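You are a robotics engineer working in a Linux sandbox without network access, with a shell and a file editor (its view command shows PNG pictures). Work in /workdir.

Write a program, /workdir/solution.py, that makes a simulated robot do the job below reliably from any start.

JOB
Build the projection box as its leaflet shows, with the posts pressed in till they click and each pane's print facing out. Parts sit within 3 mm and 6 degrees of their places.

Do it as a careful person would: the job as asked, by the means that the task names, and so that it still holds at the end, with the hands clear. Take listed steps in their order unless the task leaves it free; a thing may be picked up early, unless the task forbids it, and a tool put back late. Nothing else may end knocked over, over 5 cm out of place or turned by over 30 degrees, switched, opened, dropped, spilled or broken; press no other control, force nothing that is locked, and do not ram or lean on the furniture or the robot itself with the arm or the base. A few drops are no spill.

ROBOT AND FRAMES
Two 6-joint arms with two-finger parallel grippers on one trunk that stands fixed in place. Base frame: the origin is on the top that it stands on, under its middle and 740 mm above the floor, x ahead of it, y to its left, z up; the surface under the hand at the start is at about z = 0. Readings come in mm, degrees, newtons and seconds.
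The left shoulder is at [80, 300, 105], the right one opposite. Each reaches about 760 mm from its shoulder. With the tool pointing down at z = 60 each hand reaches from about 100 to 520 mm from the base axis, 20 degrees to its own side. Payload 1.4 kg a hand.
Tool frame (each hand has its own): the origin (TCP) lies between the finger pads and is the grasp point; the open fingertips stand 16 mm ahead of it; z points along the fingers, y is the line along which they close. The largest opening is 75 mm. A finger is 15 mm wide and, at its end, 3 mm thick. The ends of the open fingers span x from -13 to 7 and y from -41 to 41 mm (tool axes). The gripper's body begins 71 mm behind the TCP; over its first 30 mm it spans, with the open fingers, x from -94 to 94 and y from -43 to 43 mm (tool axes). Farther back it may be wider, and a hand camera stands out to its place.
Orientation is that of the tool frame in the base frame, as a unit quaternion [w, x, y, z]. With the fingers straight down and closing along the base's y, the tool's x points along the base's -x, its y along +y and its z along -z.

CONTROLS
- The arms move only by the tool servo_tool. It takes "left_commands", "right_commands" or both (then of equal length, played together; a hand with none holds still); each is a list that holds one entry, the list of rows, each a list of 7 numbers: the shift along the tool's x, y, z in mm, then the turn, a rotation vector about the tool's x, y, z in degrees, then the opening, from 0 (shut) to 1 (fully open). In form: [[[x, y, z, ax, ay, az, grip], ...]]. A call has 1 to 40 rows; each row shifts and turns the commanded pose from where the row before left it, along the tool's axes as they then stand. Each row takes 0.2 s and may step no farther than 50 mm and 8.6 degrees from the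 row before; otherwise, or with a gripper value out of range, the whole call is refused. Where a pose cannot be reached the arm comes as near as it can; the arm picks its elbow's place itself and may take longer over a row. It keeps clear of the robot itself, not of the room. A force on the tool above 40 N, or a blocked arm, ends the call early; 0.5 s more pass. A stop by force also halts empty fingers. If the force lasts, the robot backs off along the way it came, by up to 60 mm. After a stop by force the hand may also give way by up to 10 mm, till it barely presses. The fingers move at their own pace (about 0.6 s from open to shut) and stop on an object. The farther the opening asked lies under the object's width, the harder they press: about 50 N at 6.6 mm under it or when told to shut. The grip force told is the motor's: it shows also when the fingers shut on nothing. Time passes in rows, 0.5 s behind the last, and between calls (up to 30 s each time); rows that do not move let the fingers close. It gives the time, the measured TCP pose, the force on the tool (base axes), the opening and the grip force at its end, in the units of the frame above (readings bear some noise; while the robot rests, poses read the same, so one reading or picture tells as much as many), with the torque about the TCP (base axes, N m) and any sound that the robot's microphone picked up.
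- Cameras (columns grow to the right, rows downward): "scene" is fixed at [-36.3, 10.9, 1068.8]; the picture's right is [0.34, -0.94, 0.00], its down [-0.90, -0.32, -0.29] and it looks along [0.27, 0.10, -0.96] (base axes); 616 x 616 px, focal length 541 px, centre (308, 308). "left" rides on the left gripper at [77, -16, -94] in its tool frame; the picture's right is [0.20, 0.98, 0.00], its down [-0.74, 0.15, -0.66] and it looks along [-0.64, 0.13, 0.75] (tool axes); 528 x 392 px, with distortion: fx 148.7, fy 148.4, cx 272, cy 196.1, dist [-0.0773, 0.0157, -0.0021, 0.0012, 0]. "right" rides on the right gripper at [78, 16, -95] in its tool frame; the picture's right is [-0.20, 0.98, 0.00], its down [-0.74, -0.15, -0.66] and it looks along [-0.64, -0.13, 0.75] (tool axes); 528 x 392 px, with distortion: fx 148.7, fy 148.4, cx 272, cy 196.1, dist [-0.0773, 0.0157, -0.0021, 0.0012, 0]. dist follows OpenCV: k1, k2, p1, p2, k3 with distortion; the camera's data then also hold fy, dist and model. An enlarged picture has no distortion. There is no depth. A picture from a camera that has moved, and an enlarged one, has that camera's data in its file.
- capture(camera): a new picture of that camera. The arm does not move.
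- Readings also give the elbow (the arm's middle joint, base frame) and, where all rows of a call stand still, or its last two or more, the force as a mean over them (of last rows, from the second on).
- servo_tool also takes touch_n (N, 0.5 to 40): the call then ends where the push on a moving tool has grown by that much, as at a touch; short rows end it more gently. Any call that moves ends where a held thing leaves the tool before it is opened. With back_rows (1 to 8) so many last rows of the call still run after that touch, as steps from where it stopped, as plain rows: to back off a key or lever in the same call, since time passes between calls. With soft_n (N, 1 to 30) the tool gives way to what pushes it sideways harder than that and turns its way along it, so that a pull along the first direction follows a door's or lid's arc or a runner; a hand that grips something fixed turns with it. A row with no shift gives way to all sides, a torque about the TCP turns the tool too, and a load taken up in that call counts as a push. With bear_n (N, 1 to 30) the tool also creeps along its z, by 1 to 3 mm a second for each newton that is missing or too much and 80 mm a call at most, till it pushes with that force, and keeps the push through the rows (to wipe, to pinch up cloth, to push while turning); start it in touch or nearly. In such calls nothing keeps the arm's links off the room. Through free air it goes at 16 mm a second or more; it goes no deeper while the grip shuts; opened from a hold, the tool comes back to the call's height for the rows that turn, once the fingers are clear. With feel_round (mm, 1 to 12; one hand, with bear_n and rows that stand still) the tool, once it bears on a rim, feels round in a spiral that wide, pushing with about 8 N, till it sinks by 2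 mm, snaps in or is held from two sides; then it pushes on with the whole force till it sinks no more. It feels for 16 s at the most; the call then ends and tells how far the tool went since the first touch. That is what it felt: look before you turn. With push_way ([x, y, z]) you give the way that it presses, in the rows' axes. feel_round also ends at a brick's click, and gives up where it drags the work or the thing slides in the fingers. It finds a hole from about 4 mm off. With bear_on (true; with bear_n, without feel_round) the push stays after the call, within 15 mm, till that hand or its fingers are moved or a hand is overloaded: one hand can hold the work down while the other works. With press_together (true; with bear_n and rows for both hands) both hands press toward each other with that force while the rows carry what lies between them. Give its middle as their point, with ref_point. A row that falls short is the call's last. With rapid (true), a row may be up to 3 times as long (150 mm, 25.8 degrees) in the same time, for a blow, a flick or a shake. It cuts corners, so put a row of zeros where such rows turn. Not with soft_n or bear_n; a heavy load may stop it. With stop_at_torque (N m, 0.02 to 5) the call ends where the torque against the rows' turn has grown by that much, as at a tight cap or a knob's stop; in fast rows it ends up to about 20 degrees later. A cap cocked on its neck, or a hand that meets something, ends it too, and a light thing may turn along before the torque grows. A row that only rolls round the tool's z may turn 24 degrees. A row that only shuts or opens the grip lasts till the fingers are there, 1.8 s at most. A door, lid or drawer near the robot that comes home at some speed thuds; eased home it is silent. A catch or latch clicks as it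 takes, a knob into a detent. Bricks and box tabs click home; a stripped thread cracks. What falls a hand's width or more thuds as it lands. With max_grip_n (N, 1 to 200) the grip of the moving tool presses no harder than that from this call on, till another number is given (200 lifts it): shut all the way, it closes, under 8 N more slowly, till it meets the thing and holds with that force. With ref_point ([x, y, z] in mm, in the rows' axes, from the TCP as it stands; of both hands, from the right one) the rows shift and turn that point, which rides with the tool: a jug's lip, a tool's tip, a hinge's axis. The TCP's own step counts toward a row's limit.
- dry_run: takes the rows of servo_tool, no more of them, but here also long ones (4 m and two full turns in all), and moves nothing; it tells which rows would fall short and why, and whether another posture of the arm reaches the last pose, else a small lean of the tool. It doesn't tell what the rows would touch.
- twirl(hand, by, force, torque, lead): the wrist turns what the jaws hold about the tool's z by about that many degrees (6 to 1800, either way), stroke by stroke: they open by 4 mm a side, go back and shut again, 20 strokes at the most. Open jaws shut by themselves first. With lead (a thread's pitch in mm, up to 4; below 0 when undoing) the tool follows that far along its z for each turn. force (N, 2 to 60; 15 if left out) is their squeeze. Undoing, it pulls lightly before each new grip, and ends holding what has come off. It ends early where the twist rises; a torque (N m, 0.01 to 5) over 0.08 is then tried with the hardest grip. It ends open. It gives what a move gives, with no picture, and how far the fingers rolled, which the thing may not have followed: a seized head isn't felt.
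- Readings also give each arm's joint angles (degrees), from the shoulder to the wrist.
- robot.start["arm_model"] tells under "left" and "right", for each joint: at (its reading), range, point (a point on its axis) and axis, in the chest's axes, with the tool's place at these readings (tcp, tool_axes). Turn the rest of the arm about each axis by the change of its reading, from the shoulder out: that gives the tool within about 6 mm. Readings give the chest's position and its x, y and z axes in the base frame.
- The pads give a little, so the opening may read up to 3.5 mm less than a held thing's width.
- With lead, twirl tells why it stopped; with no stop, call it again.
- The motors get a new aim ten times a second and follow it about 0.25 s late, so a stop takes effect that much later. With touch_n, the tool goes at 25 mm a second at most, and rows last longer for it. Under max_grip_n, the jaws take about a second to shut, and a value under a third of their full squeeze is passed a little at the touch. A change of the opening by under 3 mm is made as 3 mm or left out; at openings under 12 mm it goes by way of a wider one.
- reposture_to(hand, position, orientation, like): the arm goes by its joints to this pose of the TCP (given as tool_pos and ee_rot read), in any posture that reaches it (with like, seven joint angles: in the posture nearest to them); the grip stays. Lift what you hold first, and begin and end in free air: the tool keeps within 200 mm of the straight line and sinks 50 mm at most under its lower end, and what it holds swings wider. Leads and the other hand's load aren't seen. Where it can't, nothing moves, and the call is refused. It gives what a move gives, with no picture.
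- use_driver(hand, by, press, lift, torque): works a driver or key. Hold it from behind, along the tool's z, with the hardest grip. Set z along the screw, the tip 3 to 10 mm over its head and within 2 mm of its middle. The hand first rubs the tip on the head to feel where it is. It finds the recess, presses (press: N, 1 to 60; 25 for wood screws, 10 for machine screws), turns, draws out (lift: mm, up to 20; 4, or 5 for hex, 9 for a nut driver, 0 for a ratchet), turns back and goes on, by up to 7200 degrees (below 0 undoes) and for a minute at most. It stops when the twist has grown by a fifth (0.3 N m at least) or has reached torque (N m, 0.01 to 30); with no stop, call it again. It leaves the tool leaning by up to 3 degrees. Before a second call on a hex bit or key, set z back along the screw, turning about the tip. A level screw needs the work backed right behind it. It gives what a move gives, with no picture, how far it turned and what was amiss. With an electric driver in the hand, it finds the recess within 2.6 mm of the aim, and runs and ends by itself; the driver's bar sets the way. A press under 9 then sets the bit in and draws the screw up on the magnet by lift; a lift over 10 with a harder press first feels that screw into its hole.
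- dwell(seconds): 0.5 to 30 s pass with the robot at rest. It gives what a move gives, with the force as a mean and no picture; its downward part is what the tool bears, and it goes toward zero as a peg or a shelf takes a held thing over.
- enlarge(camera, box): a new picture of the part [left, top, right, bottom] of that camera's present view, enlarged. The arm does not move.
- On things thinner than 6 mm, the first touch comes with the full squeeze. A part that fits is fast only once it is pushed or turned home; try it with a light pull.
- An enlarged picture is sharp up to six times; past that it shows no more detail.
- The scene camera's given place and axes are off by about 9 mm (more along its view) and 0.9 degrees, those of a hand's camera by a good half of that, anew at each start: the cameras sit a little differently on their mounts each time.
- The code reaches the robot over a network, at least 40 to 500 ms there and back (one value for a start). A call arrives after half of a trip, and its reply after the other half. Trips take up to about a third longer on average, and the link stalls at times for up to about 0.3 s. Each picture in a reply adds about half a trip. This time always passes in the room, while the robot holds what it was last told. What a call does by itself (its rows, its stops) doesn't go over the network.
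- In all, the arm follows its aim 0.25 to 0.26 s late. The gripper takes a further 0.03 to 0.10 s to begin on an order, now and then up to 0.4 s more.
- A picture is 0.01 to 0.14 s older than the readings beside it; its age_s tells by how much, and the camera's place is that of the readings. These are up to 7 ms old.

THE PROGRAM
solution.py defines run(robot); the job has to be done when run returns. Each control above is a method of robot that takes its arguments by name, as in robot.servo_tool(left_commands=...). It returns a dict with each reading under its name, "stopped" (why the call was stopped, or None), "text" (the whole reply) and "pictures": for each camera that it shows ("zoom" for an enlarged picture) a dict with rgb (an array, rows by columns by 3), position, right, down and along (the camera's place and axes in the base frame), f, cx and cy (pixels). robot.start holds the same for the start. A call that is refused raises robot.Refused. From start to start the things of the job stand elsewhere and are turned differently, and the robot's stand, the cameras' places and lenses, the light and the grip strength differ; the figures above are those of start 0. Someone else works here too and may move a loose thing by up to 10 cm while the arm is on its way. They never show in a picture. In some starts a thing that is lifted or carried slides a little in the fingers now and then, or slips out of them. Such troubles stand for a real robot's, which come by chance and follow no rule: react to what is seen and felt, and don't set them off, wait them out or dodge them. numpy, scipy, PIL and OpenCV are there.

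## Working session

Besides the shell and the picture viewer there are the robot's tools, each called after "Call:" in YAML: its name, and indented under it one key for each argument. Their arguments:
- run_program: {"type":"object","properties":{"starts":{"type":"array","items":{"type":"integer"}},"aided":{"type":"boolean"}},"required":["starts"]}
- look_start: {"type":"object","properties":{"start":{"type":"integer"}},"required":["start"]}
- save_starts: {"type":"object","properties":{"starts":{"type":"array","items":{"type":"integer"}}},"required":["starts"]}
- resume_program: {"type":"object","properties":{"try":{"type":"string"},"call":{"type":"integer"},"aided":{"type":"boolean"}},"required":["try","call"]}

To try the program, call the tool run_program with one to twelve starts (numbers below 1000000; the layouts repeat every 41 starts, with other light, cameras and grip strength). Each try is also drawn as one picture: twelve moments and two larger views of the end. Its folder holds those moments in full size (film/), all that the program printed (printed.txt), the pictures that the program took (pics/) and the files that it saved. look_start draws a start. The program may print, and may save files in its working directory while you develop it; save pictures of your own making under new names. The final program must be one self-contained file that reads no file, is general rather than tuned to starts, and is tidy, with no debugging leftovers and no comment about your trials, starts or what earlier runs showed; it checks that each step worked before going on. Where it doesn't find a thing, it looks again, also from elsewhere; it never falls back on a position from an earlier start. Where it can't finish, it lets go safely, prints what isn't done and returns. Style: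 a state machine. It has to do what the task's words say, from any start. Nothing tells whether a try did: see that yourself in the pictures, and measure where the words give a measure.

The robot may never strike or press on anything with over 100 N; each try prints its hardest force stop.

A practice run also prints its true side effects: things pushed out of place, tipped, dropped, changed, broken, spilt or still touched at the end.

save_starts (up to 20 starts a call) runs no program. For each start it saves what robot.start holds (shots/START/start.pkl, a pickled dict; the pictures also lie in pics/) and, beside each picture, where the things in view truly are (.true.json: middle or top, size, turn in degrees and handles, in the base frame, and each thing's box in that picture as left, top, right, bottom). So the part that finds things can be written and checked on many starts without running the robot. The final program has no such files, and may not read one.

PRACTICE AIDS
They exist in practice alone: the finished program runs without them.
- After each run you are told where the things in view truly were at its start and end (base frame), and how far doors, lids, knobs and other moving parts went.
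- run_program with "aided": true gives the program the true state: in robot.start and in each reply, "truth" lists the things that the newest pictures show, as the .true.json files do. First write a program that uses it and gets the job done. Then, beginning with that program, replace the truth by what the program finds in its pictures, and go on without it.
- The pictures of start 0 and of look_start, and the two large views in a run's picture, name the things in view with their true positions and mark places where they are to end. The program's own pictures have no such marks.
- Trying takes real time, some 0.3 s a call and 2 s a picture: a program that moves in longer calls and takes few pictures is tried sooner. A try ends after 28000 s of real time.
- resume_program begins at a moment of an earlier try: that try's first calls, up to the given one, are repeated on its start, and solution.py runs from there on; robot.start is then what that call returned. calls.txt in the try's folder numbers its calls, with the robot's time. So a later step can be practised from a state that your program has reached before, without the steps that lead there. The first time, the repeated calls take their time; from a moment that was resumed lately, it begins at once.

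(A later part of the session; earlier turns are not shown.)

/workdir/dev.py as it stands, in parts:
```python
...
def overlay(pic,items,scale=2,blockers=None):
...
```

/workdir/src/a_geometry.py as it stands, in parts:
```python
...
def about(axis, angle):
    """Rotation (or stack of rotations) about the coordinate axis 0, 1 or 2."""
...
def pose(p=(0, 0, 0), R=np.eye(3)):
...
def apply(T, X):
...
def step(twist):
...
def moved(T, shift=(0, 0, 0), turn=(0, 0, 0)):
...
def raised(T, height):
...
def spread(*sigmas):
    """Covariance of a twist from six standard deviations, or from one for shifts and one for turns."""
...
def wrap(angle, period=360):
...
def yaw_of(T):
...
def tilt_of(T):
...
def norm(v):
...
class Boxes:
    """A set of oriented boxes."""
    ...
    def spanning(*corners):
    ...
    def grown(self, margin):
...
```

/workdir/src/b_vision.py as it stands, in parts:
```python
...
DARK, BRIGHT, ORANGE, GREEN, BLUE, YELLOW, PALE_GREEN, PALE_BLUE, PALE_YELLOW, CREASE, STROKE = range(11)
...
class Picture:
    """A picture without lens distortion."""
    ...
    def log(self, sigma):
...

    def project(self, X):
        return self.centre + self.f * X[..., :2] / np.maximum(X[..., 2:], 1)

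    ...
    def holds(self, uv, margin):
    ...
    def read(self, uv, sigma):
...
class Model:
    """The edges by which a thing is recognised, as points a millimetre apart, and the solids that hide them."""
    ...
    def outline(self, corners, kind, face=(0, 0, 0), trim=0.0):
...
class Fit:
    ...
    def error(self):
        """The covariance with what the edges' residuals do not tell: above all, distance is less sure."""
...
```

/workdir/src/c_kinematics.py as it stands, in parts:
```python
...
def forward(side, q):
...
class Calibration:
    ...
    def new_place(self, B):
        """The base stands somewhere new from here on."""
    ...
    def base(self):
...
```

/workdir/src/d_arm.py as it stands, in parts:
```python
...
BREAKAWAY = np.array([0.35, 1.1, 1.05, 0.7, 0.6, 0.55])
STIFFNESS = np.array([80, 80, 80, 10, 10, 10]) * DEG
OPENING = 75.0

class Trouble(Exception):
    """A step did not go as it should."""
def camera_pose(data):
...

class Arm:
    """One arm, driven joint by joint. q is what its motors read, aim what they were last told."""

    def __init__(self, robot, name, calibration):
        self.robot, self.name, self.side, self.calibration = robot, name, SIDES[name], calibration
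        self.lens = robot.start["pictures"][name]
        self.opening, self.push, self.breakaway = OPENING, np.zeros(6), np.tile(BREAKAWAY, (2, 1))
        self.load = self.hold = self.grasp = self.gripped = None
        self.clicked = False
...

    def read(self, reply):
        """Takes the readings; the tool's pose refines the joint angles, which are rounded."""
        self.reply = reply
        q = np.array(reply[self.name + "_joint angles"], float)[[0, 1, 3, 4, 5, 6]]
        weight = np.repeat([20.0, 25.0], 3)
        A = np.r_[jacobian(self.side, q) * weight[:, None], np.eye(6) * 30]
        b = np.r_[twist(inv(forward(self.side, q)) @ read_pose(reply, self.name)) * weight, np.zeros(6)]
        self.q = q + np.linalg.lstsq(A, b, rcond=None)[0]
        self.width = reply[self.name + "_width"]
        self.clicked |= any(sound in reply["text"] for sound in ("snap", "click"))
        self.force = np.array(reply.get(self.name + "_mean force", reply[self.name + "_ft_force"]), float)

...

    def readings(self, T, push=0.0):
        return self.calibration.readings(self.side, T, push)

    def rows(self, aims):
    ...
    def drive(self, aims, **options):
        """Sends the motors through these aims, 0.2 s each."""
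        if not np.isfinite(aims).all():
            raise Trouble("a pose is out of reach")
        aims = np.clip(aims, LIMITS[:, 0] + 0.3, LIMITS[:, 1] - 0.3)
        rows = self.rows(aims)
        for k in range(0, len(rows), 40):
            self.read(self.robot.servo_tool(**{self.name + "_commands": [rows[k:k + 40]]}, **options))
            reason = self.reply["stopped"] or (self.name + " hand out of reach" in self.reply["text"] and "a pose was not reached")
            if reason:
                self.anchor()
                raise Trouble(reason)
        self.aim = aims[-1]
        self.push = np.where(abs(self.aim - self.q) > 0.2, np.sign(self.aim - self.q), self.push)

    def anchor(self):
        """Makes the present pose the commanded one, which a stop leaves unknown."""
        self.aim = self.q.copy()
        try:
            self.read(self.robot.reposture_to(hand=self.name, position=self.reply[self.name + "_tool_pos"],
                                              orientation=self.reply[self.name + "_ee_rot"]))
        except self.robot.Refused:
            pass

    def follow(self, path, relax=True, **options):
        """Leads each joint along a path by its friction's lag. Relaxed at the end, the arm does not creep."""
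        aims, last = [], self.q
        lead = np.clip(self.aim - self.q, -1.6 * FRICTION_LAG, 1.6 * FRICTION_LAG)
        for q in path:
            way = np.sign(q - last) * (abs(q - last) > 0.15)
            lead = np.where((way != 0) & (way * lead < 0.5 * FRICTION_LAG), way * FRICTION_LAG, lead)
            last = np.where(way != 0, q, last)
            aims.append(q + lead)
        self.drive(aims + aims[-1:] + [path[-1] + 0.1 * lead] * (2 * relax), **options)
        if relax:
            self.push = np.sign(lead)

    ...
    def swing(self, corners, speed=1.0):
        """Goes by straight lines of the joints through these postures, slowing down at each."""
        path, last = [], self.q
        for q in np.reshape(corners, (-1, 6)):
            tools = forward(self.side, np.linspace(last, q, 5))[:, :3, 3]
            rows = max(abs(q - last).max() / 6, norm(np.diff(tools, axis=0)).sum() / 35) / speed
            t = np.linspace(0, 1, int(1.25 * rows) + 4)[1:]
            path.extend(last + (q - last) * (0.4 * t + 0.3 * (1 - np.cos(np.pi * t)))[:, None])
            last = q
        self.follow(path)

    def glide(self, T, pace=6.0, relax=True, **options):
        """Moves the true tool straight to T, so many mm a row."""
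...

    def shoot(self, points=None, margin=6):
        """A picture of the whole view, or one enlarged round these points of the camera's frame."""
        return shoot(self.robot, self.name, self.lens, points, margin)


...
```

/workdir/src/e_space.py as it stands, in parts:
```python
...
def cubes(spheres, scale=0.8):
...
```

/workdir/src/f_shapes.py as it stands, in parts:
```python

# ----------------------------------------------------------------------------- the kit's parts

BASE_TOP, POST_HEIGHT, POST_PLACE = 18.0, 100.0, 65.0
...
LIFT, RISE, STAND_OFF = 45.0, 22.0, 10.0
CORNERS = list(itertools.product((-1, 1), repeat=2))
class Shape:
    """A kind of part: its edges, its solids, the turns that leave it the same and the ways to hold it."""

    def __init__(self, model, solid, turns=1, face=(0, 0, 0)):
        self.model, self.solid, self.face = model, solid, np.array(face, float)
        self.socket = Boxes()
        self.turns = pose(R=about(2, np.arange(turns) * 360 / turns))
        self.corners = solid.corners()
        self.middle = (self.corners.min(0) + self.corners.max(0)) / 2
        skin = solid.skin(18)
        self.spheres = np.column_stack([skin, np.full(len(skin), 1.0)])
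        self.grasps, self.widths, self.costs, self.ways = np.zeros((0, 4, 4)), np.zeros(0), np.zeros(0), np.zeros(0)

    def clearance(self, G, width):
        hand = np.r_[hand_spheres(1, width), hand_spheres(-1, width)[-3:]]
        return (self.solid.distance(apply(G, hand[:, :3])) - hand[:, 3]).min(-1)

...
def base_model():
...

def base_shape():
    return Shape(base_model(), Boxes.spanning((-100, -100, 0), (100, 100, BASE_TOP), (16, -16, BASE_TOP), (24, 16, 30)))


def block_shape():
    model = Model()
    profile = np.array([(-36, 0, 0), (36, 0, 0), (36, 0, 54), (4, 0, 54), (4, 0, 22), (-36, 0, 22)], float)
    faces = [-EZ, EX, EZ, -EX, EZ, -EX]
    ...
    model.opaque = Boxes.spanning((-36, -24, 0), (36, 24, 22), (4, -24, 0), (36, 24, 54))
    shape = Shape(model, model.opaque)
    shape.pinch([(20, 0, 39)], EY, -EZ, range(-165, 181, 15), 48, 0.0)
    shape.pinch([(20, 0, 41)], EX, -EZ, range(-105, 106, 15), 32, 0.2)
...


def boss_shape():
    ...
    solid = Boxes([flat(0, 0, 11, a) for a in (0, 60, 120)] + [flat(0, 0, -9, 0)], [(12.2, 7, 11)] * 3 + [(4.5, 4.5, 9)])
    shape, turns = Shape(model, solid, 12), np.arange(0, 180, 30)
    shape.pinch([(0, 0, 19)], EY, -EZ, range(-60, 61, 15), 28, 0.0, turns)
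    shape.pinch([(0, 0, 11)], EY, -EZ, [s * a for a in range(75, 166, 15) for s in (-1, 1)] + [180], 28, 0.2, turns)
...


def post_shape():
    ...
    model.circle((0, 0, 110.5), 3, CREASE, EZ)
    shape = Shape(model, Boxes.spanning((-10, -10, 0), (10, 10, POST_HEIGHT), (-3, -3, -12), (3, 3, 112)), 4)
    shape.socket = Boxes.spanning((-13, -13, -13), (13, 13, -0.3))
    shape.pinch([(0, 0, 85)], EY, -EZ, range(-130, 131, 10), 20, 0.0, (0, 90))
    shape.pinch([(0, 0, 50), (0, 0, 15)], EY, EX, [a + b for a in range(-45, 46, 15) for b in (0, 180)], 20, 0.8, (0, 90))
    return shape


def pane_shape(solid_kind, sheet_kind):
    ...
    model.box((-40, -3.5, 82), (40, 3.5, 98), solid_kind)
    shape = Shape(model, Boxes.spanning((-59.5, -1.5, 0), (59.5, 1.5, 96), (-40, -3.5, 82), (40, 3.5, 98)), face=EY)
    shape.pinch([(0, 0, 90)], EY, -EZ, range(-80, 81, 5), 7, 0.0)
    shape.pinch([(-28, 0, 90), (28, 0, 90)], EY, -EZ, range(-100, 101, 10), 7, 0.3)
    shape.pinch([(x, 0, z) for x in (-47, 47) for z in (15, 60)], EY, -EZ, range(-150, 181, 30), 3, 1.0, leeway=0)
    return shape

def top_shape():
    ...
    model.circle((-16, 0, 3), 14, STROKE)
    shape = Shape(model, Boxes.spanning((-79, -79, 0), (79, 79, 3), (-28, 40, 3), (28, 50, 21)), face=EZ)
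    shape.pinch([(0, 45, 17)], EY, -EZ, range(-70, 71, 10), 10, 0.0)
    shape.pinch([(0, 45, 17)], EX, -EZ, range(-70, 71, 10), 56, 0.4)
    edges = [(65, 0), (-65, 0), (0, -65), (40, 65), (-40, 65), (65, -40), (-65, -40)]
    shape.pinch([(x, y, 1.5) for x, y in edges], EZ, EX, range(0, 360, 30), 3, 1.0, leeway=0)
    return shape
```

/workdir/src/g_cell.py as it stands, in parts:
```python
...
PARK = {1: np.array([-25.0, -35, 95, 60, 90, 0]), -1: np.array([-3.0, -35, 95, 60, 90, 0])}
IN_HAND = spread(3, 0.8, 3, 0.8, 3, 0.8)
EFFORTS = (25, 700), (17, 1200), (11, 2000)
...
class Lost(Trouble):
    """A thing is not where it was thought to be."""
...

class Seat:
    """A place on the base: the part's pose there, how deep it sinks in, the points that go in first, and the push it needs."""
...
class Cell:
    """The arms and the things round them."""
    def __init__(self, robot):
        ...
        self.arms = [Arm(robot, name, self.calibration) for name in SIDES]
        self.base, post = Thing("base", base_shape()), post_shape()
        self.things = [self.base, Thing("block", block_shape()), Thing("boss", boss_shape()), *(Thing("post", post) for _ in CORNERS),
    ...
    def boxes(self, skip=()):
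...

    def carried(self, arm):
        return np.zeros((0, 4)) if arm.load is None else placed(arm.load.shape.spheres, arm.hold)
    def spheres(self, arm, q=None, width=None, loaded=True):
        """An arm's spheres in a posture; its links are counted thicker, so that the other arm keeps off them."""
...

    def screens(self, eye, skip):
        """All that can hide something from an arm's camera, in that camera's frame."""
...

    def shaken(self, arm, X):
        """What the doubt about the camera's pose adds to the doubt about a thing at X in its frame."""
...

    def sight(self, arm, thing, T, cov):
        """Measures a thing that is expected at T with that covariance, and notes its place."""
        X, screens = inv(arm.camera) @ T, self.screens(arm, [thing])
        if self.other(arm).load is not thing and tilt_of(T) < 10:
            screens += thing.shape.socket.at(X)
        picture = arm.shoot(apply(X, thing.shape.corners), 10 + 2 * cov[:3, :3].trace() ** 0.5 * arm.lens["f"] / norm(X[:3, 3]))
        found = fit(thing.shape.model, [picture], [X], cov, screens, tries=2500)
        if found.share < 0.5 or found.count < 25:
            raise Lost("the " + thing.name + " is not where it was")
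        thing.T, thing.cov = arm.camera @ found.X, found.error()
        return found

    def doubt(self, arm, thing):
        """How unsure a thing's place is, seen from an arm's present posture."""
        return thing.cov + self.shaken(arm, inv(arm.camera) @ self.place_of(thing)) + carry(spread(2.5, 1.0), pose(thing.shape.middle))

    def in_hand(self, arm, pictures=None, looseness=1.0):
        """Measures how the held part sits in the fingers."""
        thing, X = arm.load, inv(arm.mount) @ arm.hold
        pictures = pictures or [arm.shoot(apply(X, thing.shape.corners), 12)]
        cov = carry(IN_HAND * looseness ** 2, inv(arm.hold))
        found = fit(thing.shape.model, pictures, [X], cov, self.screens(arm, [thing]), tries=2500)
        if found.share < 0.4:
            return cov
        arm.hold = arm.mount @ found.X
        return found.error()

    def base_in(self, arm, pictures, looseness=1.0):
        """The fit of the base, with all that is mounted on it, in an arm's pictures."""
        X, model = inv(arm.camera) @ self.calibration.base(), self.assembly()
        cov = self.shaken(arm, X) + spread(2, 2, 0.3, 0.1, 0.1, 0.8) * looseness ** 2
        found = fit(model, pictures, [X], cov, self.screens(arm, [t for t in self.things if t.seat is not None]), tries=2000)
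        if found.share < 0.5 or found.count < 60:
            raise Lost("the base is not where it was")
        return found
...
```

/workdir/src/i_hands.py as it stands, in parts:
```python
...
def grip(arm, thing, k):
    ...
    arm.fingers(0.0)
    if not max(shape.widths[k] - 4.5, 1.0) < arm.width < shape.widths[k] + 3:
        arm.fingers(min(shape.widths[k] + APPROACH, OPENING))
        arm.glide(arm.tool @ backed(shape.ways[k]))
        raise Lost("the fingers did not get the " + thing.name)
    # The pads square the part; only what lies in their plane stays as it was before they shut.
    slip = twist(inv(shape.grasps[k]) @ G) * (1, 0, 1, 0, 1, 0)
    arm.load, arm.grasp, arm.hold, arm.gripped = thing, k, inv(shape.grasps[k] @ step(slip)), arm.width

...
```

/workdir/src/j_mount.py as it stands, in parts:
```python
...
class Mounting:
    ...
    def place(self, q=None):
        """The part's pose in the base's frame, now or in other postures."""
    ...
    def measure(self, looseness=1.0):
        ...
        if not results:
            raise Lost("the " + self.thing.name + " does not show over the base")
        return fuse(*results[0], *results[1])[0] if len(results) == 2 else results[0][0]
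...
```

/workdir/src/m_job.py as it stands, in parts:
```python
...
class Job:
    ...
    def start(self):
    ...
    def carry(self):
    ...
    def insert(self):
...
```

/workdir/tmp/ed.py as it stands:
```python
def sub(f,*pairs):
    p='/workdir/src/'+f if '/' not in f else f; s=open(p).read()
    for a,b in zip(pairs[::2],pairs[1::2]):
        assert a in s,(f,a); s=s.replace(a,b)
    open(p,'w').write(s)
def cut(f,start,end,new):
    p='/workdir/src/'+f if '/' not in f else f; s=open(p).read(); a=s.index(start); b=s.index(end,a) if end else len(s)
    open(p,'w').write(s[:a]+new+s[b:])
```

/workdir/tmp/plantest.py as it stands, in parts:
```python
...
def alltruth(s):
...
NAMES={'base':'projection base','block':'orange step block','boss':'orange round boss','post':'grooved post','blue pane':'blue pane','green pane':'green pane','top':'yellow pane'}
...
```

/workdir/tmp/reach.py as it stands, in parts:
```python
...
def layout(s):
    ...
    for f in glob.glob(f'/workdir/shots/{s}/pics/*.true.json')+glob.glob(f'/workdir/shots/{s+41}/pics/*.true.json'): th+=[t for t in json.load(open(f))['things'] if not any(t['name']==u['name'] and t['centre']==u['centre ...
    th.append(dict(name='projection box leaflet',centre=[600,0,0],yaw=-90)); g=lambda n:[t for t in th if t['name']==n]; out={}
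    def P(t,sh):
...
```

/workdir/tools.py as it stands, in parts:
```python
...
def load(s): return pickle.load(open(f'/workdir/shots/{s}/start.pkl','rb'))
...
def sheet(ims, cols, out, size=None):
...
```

View /workdir/tmp/v.png

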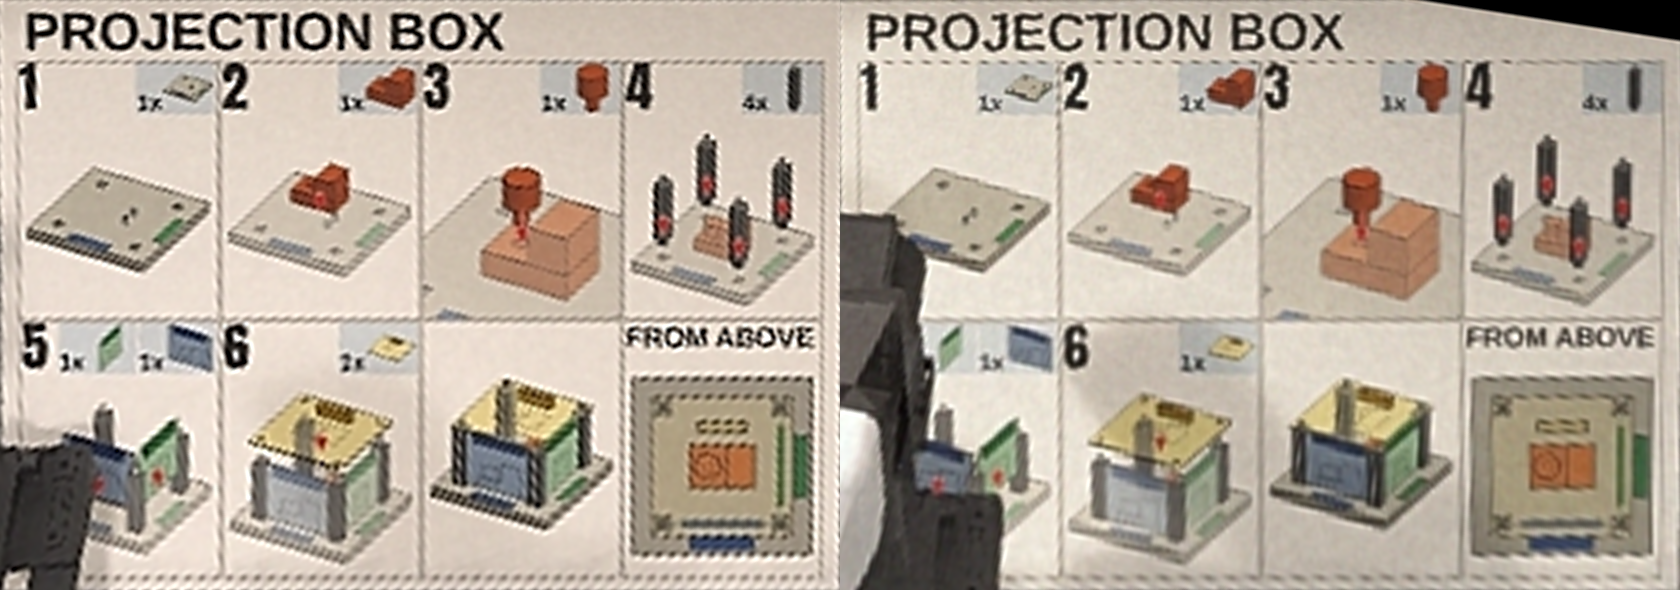

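```bash
cd /workdir && cp -r src src_bak_035 && cat > tmp/e1.py <<'E'
import sys; sys.path.insert(0,'/workdir/tmp')
from ed import *
# ---- vision: tints
sub('b_vision.py','''    def project(self, X):
        return self.centre''','''    def tint(self, kind):
        """How much each pixel has of a colour, from 0 to 1."""
        r, g, b = np.moveaxis(self.log(0.8), -1, 0)
        grey, yellow = (r + g + b) / 3, np.minimum(r, g) - b
        return np.clip({ORANGE: (r - g - 0.25) / 0.3, BLUE: (b - np.maximum(r, g) - 0.16) / 0.25,
                        GREEN: (g - np.maximum(r, b) - 0.12) / 0.25, YELLOW: (yellow - 0.45) / 0.4,
                        PALE_YELLOW: (yellow - 0.1 - 2 * np.maximum(r - g - 0.1, 0)) / 0.2,
                        DARK: (np.percentile(grey, 65) - grey - 0.55) / 0.5}[kind], 0, 1)

    def uncovered(self, boxes):
        """1 where a pixel's ray passes all these boxes of the camera's frame, else 0."""
        mask = np.ones(self.rgb.shape[:2], np.uint8)
        for corners in boxes.corners().reshape(-1, 8, 3):
            if corners[:, 2].min() > 1:
                cv2.fillConvexPoly(mask, cv2.convexHull(np.clip(self.project(corners), -9999, 9999).astype(np.int32)), 0)
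        return mask

    def project(self, X):
        return self.centre''')
# ---- arm
cut('d_arm.py','class Arm:','    def read(self, reply):','''class Eye:
    """A camera: the fixed one, or as part of an arm that of its hand."""

    def __init__(self, robot, name):
        self.robot, self.name, self.lens = robot, name, robot.start["pictures"][name]
        self.mounted = camera_pose(self.lens)

    @property
    def camera(self):
        return self.mounted

    def doubt(self):
        return spread(6, 0.5)

    def shoot(self, points=np.zeros((0, 3)), margin=6):
        """A picture of the whole view, or one enlarged round these points of the camera's frame."""
        lens, points = self.lens, points[points[:, 2] > 0.35 * norm(points)]
        if not len(points):
            return Picture(self.robot.capture(camera=self.name)["pictures"][self.name])
        size = np.array(lens["rgb"].shape[1::-1])
        K = np.array([[lens["f"], 0, lens["cx"]], [0, lens.get("fy", lens["f"]), lens["cy"]], [0, 0, 1]], float)
        uv = cv2.projectPoints(points, np.zeros(3), np.zeros(3), K, np.array(lens.get("dist", np.zeros(5)), float))[0][:, 0]
        lo, hi = np.clip(uv.min(0) - margin, 0, size), np.clip(uv.max(0) + margin, 0, size)
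        half = size * np.clip(((hi - lo) / size).max(), 1 / 6, 1) / 2
        middle = np.clip((lo + hi) / 2, half, size - half)
        box = [int(round(v)) for v in np.r_[middle - half, middle + half]]
        return Picture(self.robot.enlarge(camera=self.name, box=box)["pictures"]["zoom"])


class Arm(Eye):
    """One arm, driven joint by joint. q is what its motors read, aim what they were last told."""

    def __init__(self, robot, name, calibration):
        super().__init__(robot, name)
        self.side, self.calibration = SIDES[name], calibration
        self.opening, self.push, self.breakaway = OPENING, np.zeros(6), np.tile(BREAKAWAY, (2, 1))
        self.load = self.hold = self.grasp = None
        self.clicked = False
        self.read(robot.start)
        self.aim = self.q.copy()

''')
cut('d_arm.py','    def shoot(self, points=None, margin=6):',None,'')
s=open('/workdir/src/d_arm.py').read().rstrip()+'\n'; open('/workdir/src/d_arm.py','w').write(s)
sub('d_arm.py','''    def readings(self, T, push=0.0):
        return self.calibration.readings(self.side, T, push)
''','''    def doubt(self):
        return self.calibration.doubt(self.side, self.q)

    def readings(self, T, push=0.0):
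        return self.calibration.readings(self.side, T, push)
''','''            if reason:
                self.anchor()
                raise Trouble(reason)
''','''            if reason:
                self.aim = self.q.copy()
                self.anchor()
                raise Trouble(reason)
''','''        self.push = np.where(abs(self.aim - self.q) > 0.2, np.sign(self.aim - self.q), self.push)
''','''        self.push = np.where(abs(self.aim - self.q) > 0.2, np.sign(self.aim - self.q), self.push)
        if self.load and self.width < SHUT:
            raise Trouble("the " + self.load.name + " has left the fingers")
''','OPENING = 75.0','OPENING, SHUT = 75.0, 1.0','''            last = q
        self.follow(path)
''','''            last = q
        self.follow(path)
        self.anchor()
''')
cut('d_arm.py','    def anchor(self):','    def follow(','''    def anchor(self):
        """Makes the present pose the commanded one, which drifts in long moves and is unknown after a stop."""
        q, T = self.q, forward(self.side, self.q)
        x, y, z, w = Rotation.from_matrix(T[:3, :3]).as_quat().tolist()
        try:
            self.read(self.robot.reposture_to(hand=self.name, position=T[:3, 3].tolist(), orientation=[w, x, y, z],
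                                              like=self.reply[self.name + "_joint angles"]))
            self.aim = q
        except self.robot.Refused:
            pass

''')
sub('i_hands.py','arm.load, arm.grasp, arm.hold, arm.gripped = thing, k, inv(shape.grasps[k] @ step(slip)), arm.width','arm.load, arm.grasp, arm.hold = thing, k, inv(shape.grasps[k] @ step(slip))',
 'max(shape.widths[k] - 4.5, 1.0)','max(shape.widths[k] - 4.5, SHUT)')
# ---- shapes
sub('f_shapes.py','''    """A kind of part: its edges, its solids, the turns that leave it the same and the ways to hold it."""

    def __init__(self, model, solid, turns=1, face=(0, 0, 0)):
        self.model, self.solid, self.face = model, solid, np.array(face, float)
''','''    """A kind of part: its edges, its solids, its coloured spots, the turns that leave it the same, and the ways to rest and to hold it."""

    def __init__(self, model, solid, marks, turns=1, face=(0, 0, 0)):
        self.model, self.solid, self.face = model, solid, np.array(face, float)
        self.marks = [(kind, np.array(points, float).reshape(-1, 3)) for kind, points in marks]
        self.rests, self.unrest = [], spread(4, 4, 5, 3, 3, 8)
''','''    def clearance(self, G, width):''','''    def rest(self, tip=(0, 0, 0), yaws=range(0, 360, 15), height=4.0):
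        """Adds the poses of the part when tipped by that turn, with its lowest point at that height."""
        T = pose(R=rot(tip))
        self.rests.append(pose(R=about(2, yaws)) @ raised(T, height - apply(T, self.corners)[:, 2].min()))

    def clearance(self, G, width):''','''def base_shape():
    return Shape(base_model(), Boxes.spanning((-100, -100, 0), (100, 100, BASE_TOP), (16, -16, BASE_TOP), (24, 16, 30)))
''','''def spots(xs, ys, zs):
    return list(itertools.product(xs, ys, zs))


def leaflet_shape():
    def on_sheet(across, down):
        return 155 * (1 - down / 295), 210 - across, 266 - 251 * down / 295

    model = Model()
    model.outline([on_sheet(*corner) for corner in ((0, 0), (420, 0), (420, 295), (0, 295))], BRIGHT)
    solid = Boxes([pose((86, 0, 130), about(1, 31.7))], [(20, 215, 152)]) + Boxes.spanning((60, -215, 0), (185, 215, 100))
    shape = Shape(model, solid, [(ORANGE, on_sheet(*spot)) for spot in ((197, 43), (296, 42), (160, 93), (261, 93), (361, 233))])
    shape.rests, shape.unrest = [pose(R=about(2, np.arange(-45, 46, 3.0)))], spread(7, 7, 7, 0.8, 1.2, 2.5)
    return shape


def base_shape():
    along = (0, -30, -15, 15, 30)
    shape = Shape(base_model(), Boxes.spanning((-100, -100, 0), (100, 100, BASE_TOP), (16, -16, BASE_TOP), (24, 16, 30)),
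                  [(BLUE, spots(along, (-83, -91), [BASE_TOP])), (GREEN, spots((83, 91), along, [BASE_TOP]))])
    shape.rest(yaws=range(0, 360, 5), height=0.0)
    shape.unrest = spread(6, 6, 6, 1, 1, 4)
    return shape
''','''    shape = Shape(model, model.opaque)
''','''    shape = Shape(model, model.opaque, [(ORANGE, [(12, 0, 18)] + spots((-30, 30), (-18, 18), (5, 17)) + spots((10, 30), (-18, 18), [48]))])
    for tip in ((0, 0, 0), (90, 0, 0), (-90, 0, 0), (180, 0, 0), (0, 90, 0), (0, -90, 0), (0, -141, 0)):
        shape.rest(tip, range(0, 360, 20))
    shape.unrest = spread(4, 4, 5, 6, 6, 9)
''','''    shape, turns = Shape(model, solid, 12), np.arange(0, 180, 30)
''','''    shape, turns = Shape(model, solid, [(ORANGE, [(0, 0, 11), (0, 0, -10)] + spots((-7, 7), (-7, 7), (4, 18)))], 12), np.arange(0, 180, 30)
    shape.rest(yaws=[0])
    shape.rest((180, 0, 0), [0])
    shape.rest((0, 90, 0), range(0, 360, 20))
''','''(3, 3, 112)), 4)
''','''(3, 3, 112)),
                  [(DARK, [(0, 0, 50)] + spots((-5, 5), (-5, 5), (8, 35, 65, 92)))], 4)
    shape.rest(yaws=range(0, 90, 18), height=8.0)
    shape.rest((0, 90, 0), range(0, 360, 12))
''','''(40, 3.5, 98)), face=EY)
''','''(40, 3.5, 98)),
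                  [(solid_kind, spots((0, -35, -18, 18, 35), [0], (96, 85)))], face=EY)
    shape.rest(yaws=range(-174, 0, 12), height=8.0)
    shape.rest((90, 0, 0))
''','''(28, 50, 21)), face=EZ)
''','''(28, 50, 21)),
                  [(YELLOW, spots((0, -22, -11, 11, 22), [45], (18, 10))), (PALE_YELLOW, spots((0, -70, 70), (0, -70, 70), [2]))], face=EZ)
    shape.rest(yaws=range(0, 360, 10), height=10.0)
    shape.unrest = spread(4, 4, 7, 4, 4, 5)
''')
E
python tmp/e1.py && grep -n "class Lost" -A3 src/g_cell.py && cat tmp/plantest.py tmp/ck.py
```

```text
11:class Lost(Trouble):
12-    """A thing is not where it was thought to be."""
13-
14-
import sys; sys.path.insert(0,'/workdir')
from dev import *
def note(*a): pass
class Fake:
    def __init__(s,k): s.start=load(k)
def alltruth(s):
    th=truth(s)
    for f in glob.glob(f'/workdir/shots/{s}/pics/*.true.json')+glob.glob(f'/workdir/shots/{s+41}/pics/*.true.json'): th+=[t for t in json.load(open(f))['things'] if not any(t['name']==u['name'] and norm(np.subtract(t['centre'],u['centre']))<10 for u in th)]
    return th
NAMES={'base':'projection base','block':'orange step block','boss':'orange round boss','post':'grooved post','blue pane':'blue pane','green pane':'green pane','top':'yellow pane'}
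def from_truth(cell,th):
    th=list(th)
    for t in cell.things:
        c=[u for u in th if u['name']==NAMES[t.name]]
        if not c: continue
        u=c[0]; th.remove(u); T=flat(*u['centre'],u['yaw'])
        if t.name=='boss' and u['tilt']>45: T=T@pose(R=about(1,u['tilt']))
        t.T=T@pose(-t.shape.middle); t.cov=carry(spread(4,4,3,*[1+u['tilt']*.7]*2,2),pose(t.shape.middle))
    cell.calibration.new_place(cell.base.T)
    lf=([u for u in th if 'leaflet' in u['name']]+[dict(centre=[600,0,0],yaw=-90)])[0]; Lf=flat(lf['centre'][0]-96.5,lf['centre'][1],0,lf['yaw']+90)
    rb=min(t['centre'][1] for t in th if t['name']=='parts board')
    cell.room=Boxes([Lf@pose((64,0,146),about(1,31.5))],[(4,215,155)])+Boxes.spanning((Lf[0,3]+185,-900,0),(1000,900,900),(-500,-1200,0),(1000,min(rb-270,-400),900))
def seats():
    return [Seat('block',flat(0,0,18,0),12,[(20,-12,0),(20,12,0)]),Seat('boss',flat(-16,0,40,0),18,[(0,0,-18)])]+[Seat('post',flat(65*x,65*y,18,0),12,[(0,0,-12)],(8,16,24,32),True) for x,y in CORNERS]+[Seat('blue pane',flat(0,-65,18,0),100,[(-59,0,0),(59,0,0)]),Seat('green pane',flat(65,0,18,90),100,[(-59,0,0),(59,0,0)]),Seat('top',flat(0,0,118,0),12,[(65*x,65*y,0) for x,y in CORNERS])]
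if __name__=='__main__':
  for s in map(int,sys.argv[1:]):
    cell=Cell(Fake(s)); from_truth(cell,alltruth(s)); line='%2d'%s
    for seat in seats():
        t0=time.time(); best=None
        for t in cell.things:
            if t.name==seat.name and t.seat is None and t.T is not None:
                best=Planner(cell,t).plan(seat,best.cost if best else np.inf) or best
        if best is None: line+=' %s:NONE'%seat.name[:2]; t=[t for t in cell.things if t.name==seat.name and t.seat is None][0]; t.seat=seat.T; continue
        line+=' %s:%s%.1f'%(seat.name[:2],''.join(a.name[0].upper() for a,k in best.holds),best.cost)+('(%ds)'%(time.time()-t0) if time.time()-t0>3 else '')
        best.thing.seat=seat.T
    print(line,flush=True)
import sys; sys.path[:0]=['/workdir','/workdir/tmp']
from dev import *
class Upk(pickle.Unpickler):
    def persistent_load(s,i): return None
def ck(run,name):
    return Upk(open('/workdir/runs/%03d_start%s/ck/%s.pkl'%(int(run.split('_')[0]),run.split('_')[1],name),'rb')).load()[0]
```

```bash
cd /workdir && cat > tmp/e2.py <<'E'
import sys; sys.path.insert(0,'/workdir/tmp')
from ed import *
sub('f_shapes.py','spread(4, 4, 5, 3, 3, 8)','spread(4.5, 4.5, 4.5, 4, 4, 6)','spread(4, 4, 5, 6, 6, 9)','spread(5, 7)')
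cut('g_cell.py','class Lost(Trouble):','class Seat:','''class Lost(Trouble):
    """A thing is not where it was thought to be."""

    def __init__(self, thing):
        super().__init__("the " + thing.name + " is not where it was")
        self.thing = thing


class Thing:
    """A part. Loose, it lies at T with covariance cov, or is missing; mounted, it has a seat in the base's frame."""

    def __init__(self, name, shape):
        self.name, self.shape = name, shape
        self.T = self.cov = self.seat = self.first_seen = self.last_seen = None
        self.lift = LIFT


''')
cut('g_cell.py','        self.base, post = Thing(','    def carried(','''        self.scene = Eye(robot, "scene")
        self.base, self.leaflet, post = Thing("base", base_shape()), Thing("leaflet", leaflet_shape()), post_shape()
        self.things = [self.leaflet, self.base, Thing("block", block_shape()), Thing("boss", boss_shape()), Thing("top", top_shape()),
                       Thing("blue pane", pane_shape(BLUE, PALE_BLUE)), Thing("green pane", pane_shape(GREEN, PALE_GREEN)),
                       *(Thing("post", post) for _ in CORNERS)]
        self.base.seat = np.eye(4)
        self.stand = Boxes.spanning((-60, -55, 0), (55, 55, 800))
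        for y in (-300, 300):
            self.stand += Boxes.spanning((10, y - 110, 0), (110, y + 110, 22), (10, y - 50, 0), (110, y + 50, 70))

    def other(self, arm):
        return self.arms[arm is self.arms[0]]

    def place_of(self, thing):
        for arm in self.arms:
            if arm.load is thing:
                return arm.tool @ arm.hold
        if thing.seat is None:
            return thing.T
        return None if self.base.T is None else self.calibration.base() @ thing.seat

    def missing(self):
        return [thing for thing in self.things if self.place_of(thing) is None and (thing.seat is None or thing is self.base)]

    def lose(self, thing):
        if self.place_of(thing) is not None:
            thing.last_seen = self.place_of(thing)
        thing.T = None
        for arm in self.arms:
            arm.load = None if arm.load is thing else arm.load

    def standing(self, skip):
        held = [arm.load for arm in self.arms]
        places = [(thing, self.place_of(thing)) for thing in self.things if thing not in held and thing not in skip]
        return [(thing, T) for thing, T in places if T is not None]

    def fence(self):
        """The arms keep to the area that the kit was laid out in, and above all that has not been found."""
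        ys = [thing.first_seen[1, 3] for thing in self.things if thing.first_seen is not None] + [-220, 430]
        rear = 460 if self.leaflet.T is None else self.leaflet.T[0, 3]
        boxes = Boxes.spanning((rear + 180, -1200, 0), (1200, 1200, 900), (-500, -1200, 0), (1200, min(ys) - 180, 900),
                               (-500, max(ys) + 220, 0), (1200, 1200, 900))
        for thing in self.missing():
            height = 135 if thing is self.base and len(self.calibration.places) else apply(thing.shape.rests[0][0], thing.shape.corners)[:, 2].max()
            boxes += Boxes.spanning((rear if thing is self.leaflet else 130, -1200, -500), (1200, 1200, height + 8))
        return boxes

    def boxes(self, skip=()):
        return sum((thing.shape.solid.at(T) for thing, T in self.standing(skip)), self.stand + self.fence())

''')
cut('g_cell.py','    def screens(self, eye, skip):','    # -------------','''    def body(self, eye, scale=0.8):
        """The robot as boxes, without the camera that looks."""
        return sum((cubes(self.spheres(arm, loaded=False)[:-2 if arm is eye else None], scale) for arm in self.arms), self.stand)

    def screens(self, eye, skip):
        """All that can hide something from a camera, in that camera's frame."""
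        shown = [thing for thing in self.things if thing not in skip and self.place_of(thing) is not None]
        return sum((thing.shape.model.opaque.at(self.place_of(thing)) for thing in shown), self.body(eye)).at(inv(eye.camera))

''')
cut('g_cell.py','    def shaken(self, arm, X):','    def base_in(','''    def sight(self, arm, thing, T, cov):
        """Measures a thing that is expected at T with that covariance, and notes its place."""
        X, screens = inv(arm.camera) @ T, self.screens(arm, [thing])
        if self.other(arm).load is not thing and tilt_of(T) < 10:
            screens += thing.shape.socket.at(X)
        picture = arm.shoot(apply(X, thing.shape.corners), 10 + 2 * cov[:3, :3].trace() ** 0.5 * arm.lens["f"] / norm(X[:3, 3]))
        found = fit(thing.shape.model, [picture], [X], cov, screens, tries=2500)
        if found.share < 0.5 or found.count < 25:
            raise Lost(thing)
        thing.T, thing.cov = arm.camera @ found.X, found.error()
        return found

    def doubt(self, arm, thing):
        """How unsure a thing's place is, seen from an arm's present posture."""
        shaken = carry(arm.doubt(), inv(self.place_of(thing)) @ arm.camera)
        return thing.cov + shaken + carry(spread(2.5, 1.0), pose(thing.shape.middle))

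    def in_hand(self, arm, pictures=None):
        """Measures how the held part sits in the fingers, in which it may have slid; gives the covariance."""
        thing, X = arm.load, inv(arm.mount) @ arm.hold
        cov, screens = carry(IN_HAND, inv(arm.hold)), self.screens(arm, [thing])
        found = fit(thing.shape.model, pictures or [arm.shoot(apply(X, thing.shape.corners), 12)], [X], cov, screens, tries=2500)
        if found.share < 0.65:
            slid = fit(thing.shape.model, [arm.shoot(apply(X, thing.shape.corners), 30)], [X], carry(SLID, inv(arm.hold)), screens, 8, 5000)
            found = slid if slid.score > found.score + 0.08 else found
        if found.share < 0.4:
            return cov
        arm.hold = arm.mount @ found.X
        return found.error()

''')
sub('g_cell.py','''        cov = self.shaken(arm, X) + spread''','''        cov = carry(arm.doubt(), inv(X)) + spread''','raise Lost("the base is not where it was")','raise Lost(self.base)',
 'IN_HAND = spread(3, 0.8, 3, 0.8, 3, 0.8)','IN_HAND, SLID = spread(3, 0.8, 3, 0.8, 3, 0.8), spread(10, 1, 10, 1, 14, 1)')
sub('i_hands.py','raise Lost("the fingers did not get the " + thing.name)','raise Trouble("the fingers did not get the " + thing.name)')
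sub('j_mount.py','raise Lost("the " + self.thing.name + " does not show over the base")','raise Trouble("the " + self.thing.name + " does not show over the base")')
open('/workdir/src/h_find.py','w').write('''

# ----------------------------------------------------------------------------- finding things

WORKTOP = np.array([(40, -780), (720, 780)])
SURE, LIKELY = 0.76, 0.6


def colour_match(picture, tints, marks, X, shifts=np.zeros((1, 3))):
    """How well the picture has a shape's colours, for each shift of each of its poses X in the camera's frame."""
    total = 0.0
    for kind, points in marks:
        uv = picture.project(apply(X, points) + shifts[:, None, None])
        u, v = np.moveaxis(np.clip(np.round(uv), 0, picture.size - 1).astype(int), -1, 0)
        total = total + (tints[kind][v, u] * picture.holds(uv, 0)).mean(-1)
    return total / len(marks)


def guesses(cell, eye, picture, thing):
    """Yields, place by place and the best first, resting poses that would put a thing's colours where the picture has them."""
    shape, C = thing.shape, eye.camera
    kinds = {kind for kind, _ in shape.marks}
    alike = [(t, T) for t, T in cell.standing([thing]) if t is cell.leaflet or kinds & {kind for kind, _ in t.shape.marks}]
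    covers = sum((t.shape.solid.at(T) for t, T in alike), cell.body(eye, 1.0) if DARK in kinds else Boxes())
    free = picture.uncovered(covers.grown(3).at(inv(C)))
    tints = {kind: picture.tint(kind) * free for kind in kinds}
    poses, scores, labels = [np.zeros((0, 4, 4))], [np.zeros(0)], [np.zeros(0)]
    for (kind, points), (n, rests) in itertools.product(shape.marks, enumerate(shape.rests)):
        rays = picture.rays(np.argwhere(tints[kind] > 0.4)[:, ::-1]) @ C[:3, :3].T
        rays, anchors = rays[rays[:, 2] < -0.1], apply(rests, points[:1])[:, 0]
        places = C[:3, 3] + rays * (anchors[0, 2] - C[2, 3]) / rays[:, 2:]
        places = places[((places[:, :2] > WORKTOP[0]) & (places[:, :2] < WORKTOP[1])).all(1)]
        places = RANDOM.permutation(places[np.unique(np.round(places[:, :2] / 3), axis=0, return_index=True)[1]])[:2500]
        score = colour_match(picture, tints, shape.marks, inv(C) @ moved(rests, -anchors), places @ C[:3, :3])
        where, which = np.nonzero(score > max(0.25, 0.5 * score.max(initial=0)))
        poses.append(moved(rests[which], places[where] - anchors[which]))
        scores.append(score[where, which] + 0.05 * (n == 0))
        labels.append(1000 * n + which)
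    order = np.argsort(-np.concatenate(scores))
    poses, scores, labels = (np.concatenate(v)[order] for v in (poses, scores, labels))
    middles = apply(poses, shape.middle[None])[:, 0]
    left = np.ones(len(poses), bool)
    for twin, T in alike:
        left &= (twin.name != thing.name) | (norm((middles - apply(T, shape.middle))[:, :2]) > 30)
    while left.any():
        near = left & (norm((middles - middles[left.argmax()])[:, :2]) < 15 + 0.15 * np.ptp(shape.corners, axis=0).max())
        good = np.flatnonzero(near & (scores > 0.7 * scores[left.argmax()]))
        yield poses[np.sort(good[np.unique(labels[good], return_index=True)[1]])[:40]]
        left &= ~near


def spot(cell, eye, picture, thing):
    """The best fit of a thing that rests anywhere in a camera's view, or None."""
    shape, best, shake = thing.shape, None, eye.doubt()[3:, 3:].trace() / 3
    twins = [apply(T, shape.middle) for twin, T in cell.standing([thing]) if twin.name == thing.name]
    for poses in itertools.islice(guesses(cell, eye, picture, thing), 4):
        X = inv(eye.camera) @ poses
        depth = np.r_[inv(X[0])[:3, 3] - shape.middle, 0, 0, 0] * DEG
        cov = carry(shape.unrest + shake * (spread(0, 1) + np.outer(depth, depth)), pose(shape.middle))
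        close = eye.shoot(apply(X, shape.corners).reshape(-1, 3), 8)
        found = fit(shape.model, [close], X, cov, cell.screens(eye, [thing]), tries=500)
        middle = apply(eye.camera @ found.X, shape.middle)
        colours = colour_match(close, {kind: close.tint(kind) for kind, _ in shape.marks}, shape.marks, found.X[None])
        if found.score > (best.score if best else LIKELY) and colours > 0.3 and all(norm(middle - twin) > 30 for twin in twins):
            best = found
        if best and best.score > SURE:
            break
    return best


def look_for(cell, eye, things):
    """Notes the places of those of the things that a camera sees from where it is."""
    picture, absent = eye.shoot(), set()
    for thing in things:
        found = None if thing.name in absent else spot(cell, eye, picture, thing)
        if found is None:
            absent.add(thing.name)
            continue
        thing.T, thing.lift = eye.camera @ found.X, LIFT
        thing.cov = found.error() + carry(spread(7, 2), pose(thing.shape.middle))
        thing.first_seen = thing.T if thing.first_seen is None else thing.first_seen
        if thing is cell.base:
            cell.calibration.new_place(thing.T)
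''')
E
python tmp/e2.py && cat > tmp/findtest.py <<'E'
import sys; sys.path[:0]=['/workdir','/workdir/tmp']
import dev
from dev import *
from plantest import alltruth, NAMES
NAMES['leaflet']='projection box leaflet'
class Fake:
    def __init__(s,k): s.start=load(k)
    def capture(s,camera): return s.start
    def enlarge(s,camera,box):
        p=dict(s.start['pictures'][camera]); l,t,r,b=box; k=min(616/(r-l),2.5); n=int(k*(r-l)),int(k*(b-t)); k=n[0]/(r-l)
        p.update(rgb=cv2.resize(p['rgb'][t:b,l:r],n,interpolation=cv2.INTER_CUBIC),f=p['f']*k,cx=(p['cx']-l)*k,cy=(p['cy']-t)*k)
        return dict(pictures=dict(zoom=p))
def report(cell,th):
    line=''
    for t in cell.things:
        c=[u for u in th if u['name']==NAMES[t.name]]
        if t.T is None: line+=' %s:--'%t.name[:3]; continue
        if not c: line+=' %s:??'%t.name[:3]; continue
        m=apply(t.T,t.shape.middle); u=min(c,key=lambda u:norm(m-u['centre'])); per={'post':90,'boss':1}.get(t.name,360)
        dy=wrap(yaw_of(t.T)-u['yaw']-(90 if t.name=='leaflet' else 0),per); dt=tilt_of(t.T)-u['tilt']; d=norm((m-u['centre'])[:2])
        bad=d>40 or abs(dy)>12 or abs(dt)>20
        line+=' %s:%s'%(t.name[:3],'%.2f'%t.share+('!(%d,%d,%d)'%(d,dy,dt) if bad else ''))
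    return line
_spot=dev.spot
def spot2(cell,eye,picture,thing):
    f=_spot(cell,eye,picture,thing); thing.share=f and f.score; return f
dev.spot=spot2
if __name__=='__main__':
  for s in map(int,sys.argv[1:]):
    cell=Cell(Fake(s)); t0=time.time(); look_for(cell,cell.scene,cell.missing()); print('%2d'%s,report(cell,alltruth(s)),'%ds'%(time.time()-t0),flush=True)
E
python tmp/findtest.py 0 4 7 12
```

```text
 0  lea:1.00 bas:-- blo:-- bos:0.78 top:-- blu:-- gre:-- pos:0.82 pos:-- pos:-- pos:-- 28s
 4  lea:0.99 bas:-- blo:-- bos:0.75 top:0.89 blu:-- gre:-- pos:0.82 pos:0.71 pos:0.77 pos:-- 56s
 7  lea:0.98 bas:-- blo:0.96 bos:0.88 top:0.69 blu:-- gre:-- pos:0.77 pos:0.71 pos:-- pos:-- 36s
12  lea:0.98 bas:-- blo:0.92 bos:0.85 top:-- blu:-- gre:-- pos:0.80!(26,15,2) pos:0.76 pos:0.75 pos:-- 46s
```

```bash
cd /workdir && cat > tmp/fd.py <<'E'
from findtest import *
ims=[]; _fit=dev.fit
def f2(model,pictures,priors,cov,blockers=None,**k):
    t0=time.time(); f=_fit(model,pictures,priors,cov,blockers,**k); print(len(priors),'share %.2f n %d doubt %.1f score %.2f'%(f.share,f.count,f.doubt,f.score),'%.1fs'%(time.time()-t0))
    ims.append(cv2.resize(overlay(pictures[0],[(model,f.X)],2,blockers),(400,400))); return f
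dev.fit=f2
cell=Cell(Fake(int(sys.argv[1]))); look_for(cell,cell.scene,[t for t in cell.things if t.name[:3] in sys.argv[2:]])
sheet(ims,4,'/workdir/tmp/v.png')
E
cd tmp && python fd.py 7 lea bas blu gre
```

```text
5 share 1.00 n 380 doubt 5.4 score 0.98 1.2s
6 share 0.13 n 277 doubt 2.4 score 0.12 2.1s
7 share 0.26 n 377 doubt 8.7 score 0.22 2.0s
8 share 0.15 n 311 doubt 2.2 score 0.14 2.0s
2 share 0.13 n 243 doubt 4.4 score 0.11 1.5s
1 share 0.53 n 191 doubt 1.7 score 0.53 0.5s
2 share 0.29 n 190 doubt 3.8 score 0.28 0.8s
4 share 0.39 n 193 doubt 5.4 score 0.37 0.9s
3 share 0.24 n 191 doubt 5.6 score 0.22 0.8s
1 share 0.51 n 176 doubt 0.4 score 0.51 0.6s
3 share 0.41 n 145 doubt 5.0 score 0.39 0.8s
1 share 0.32 n 187 doubt 3.6 score 0.30 0.8s
3 share 0.31 n 134 doubt 3.9 score 0.30 0.7s
```

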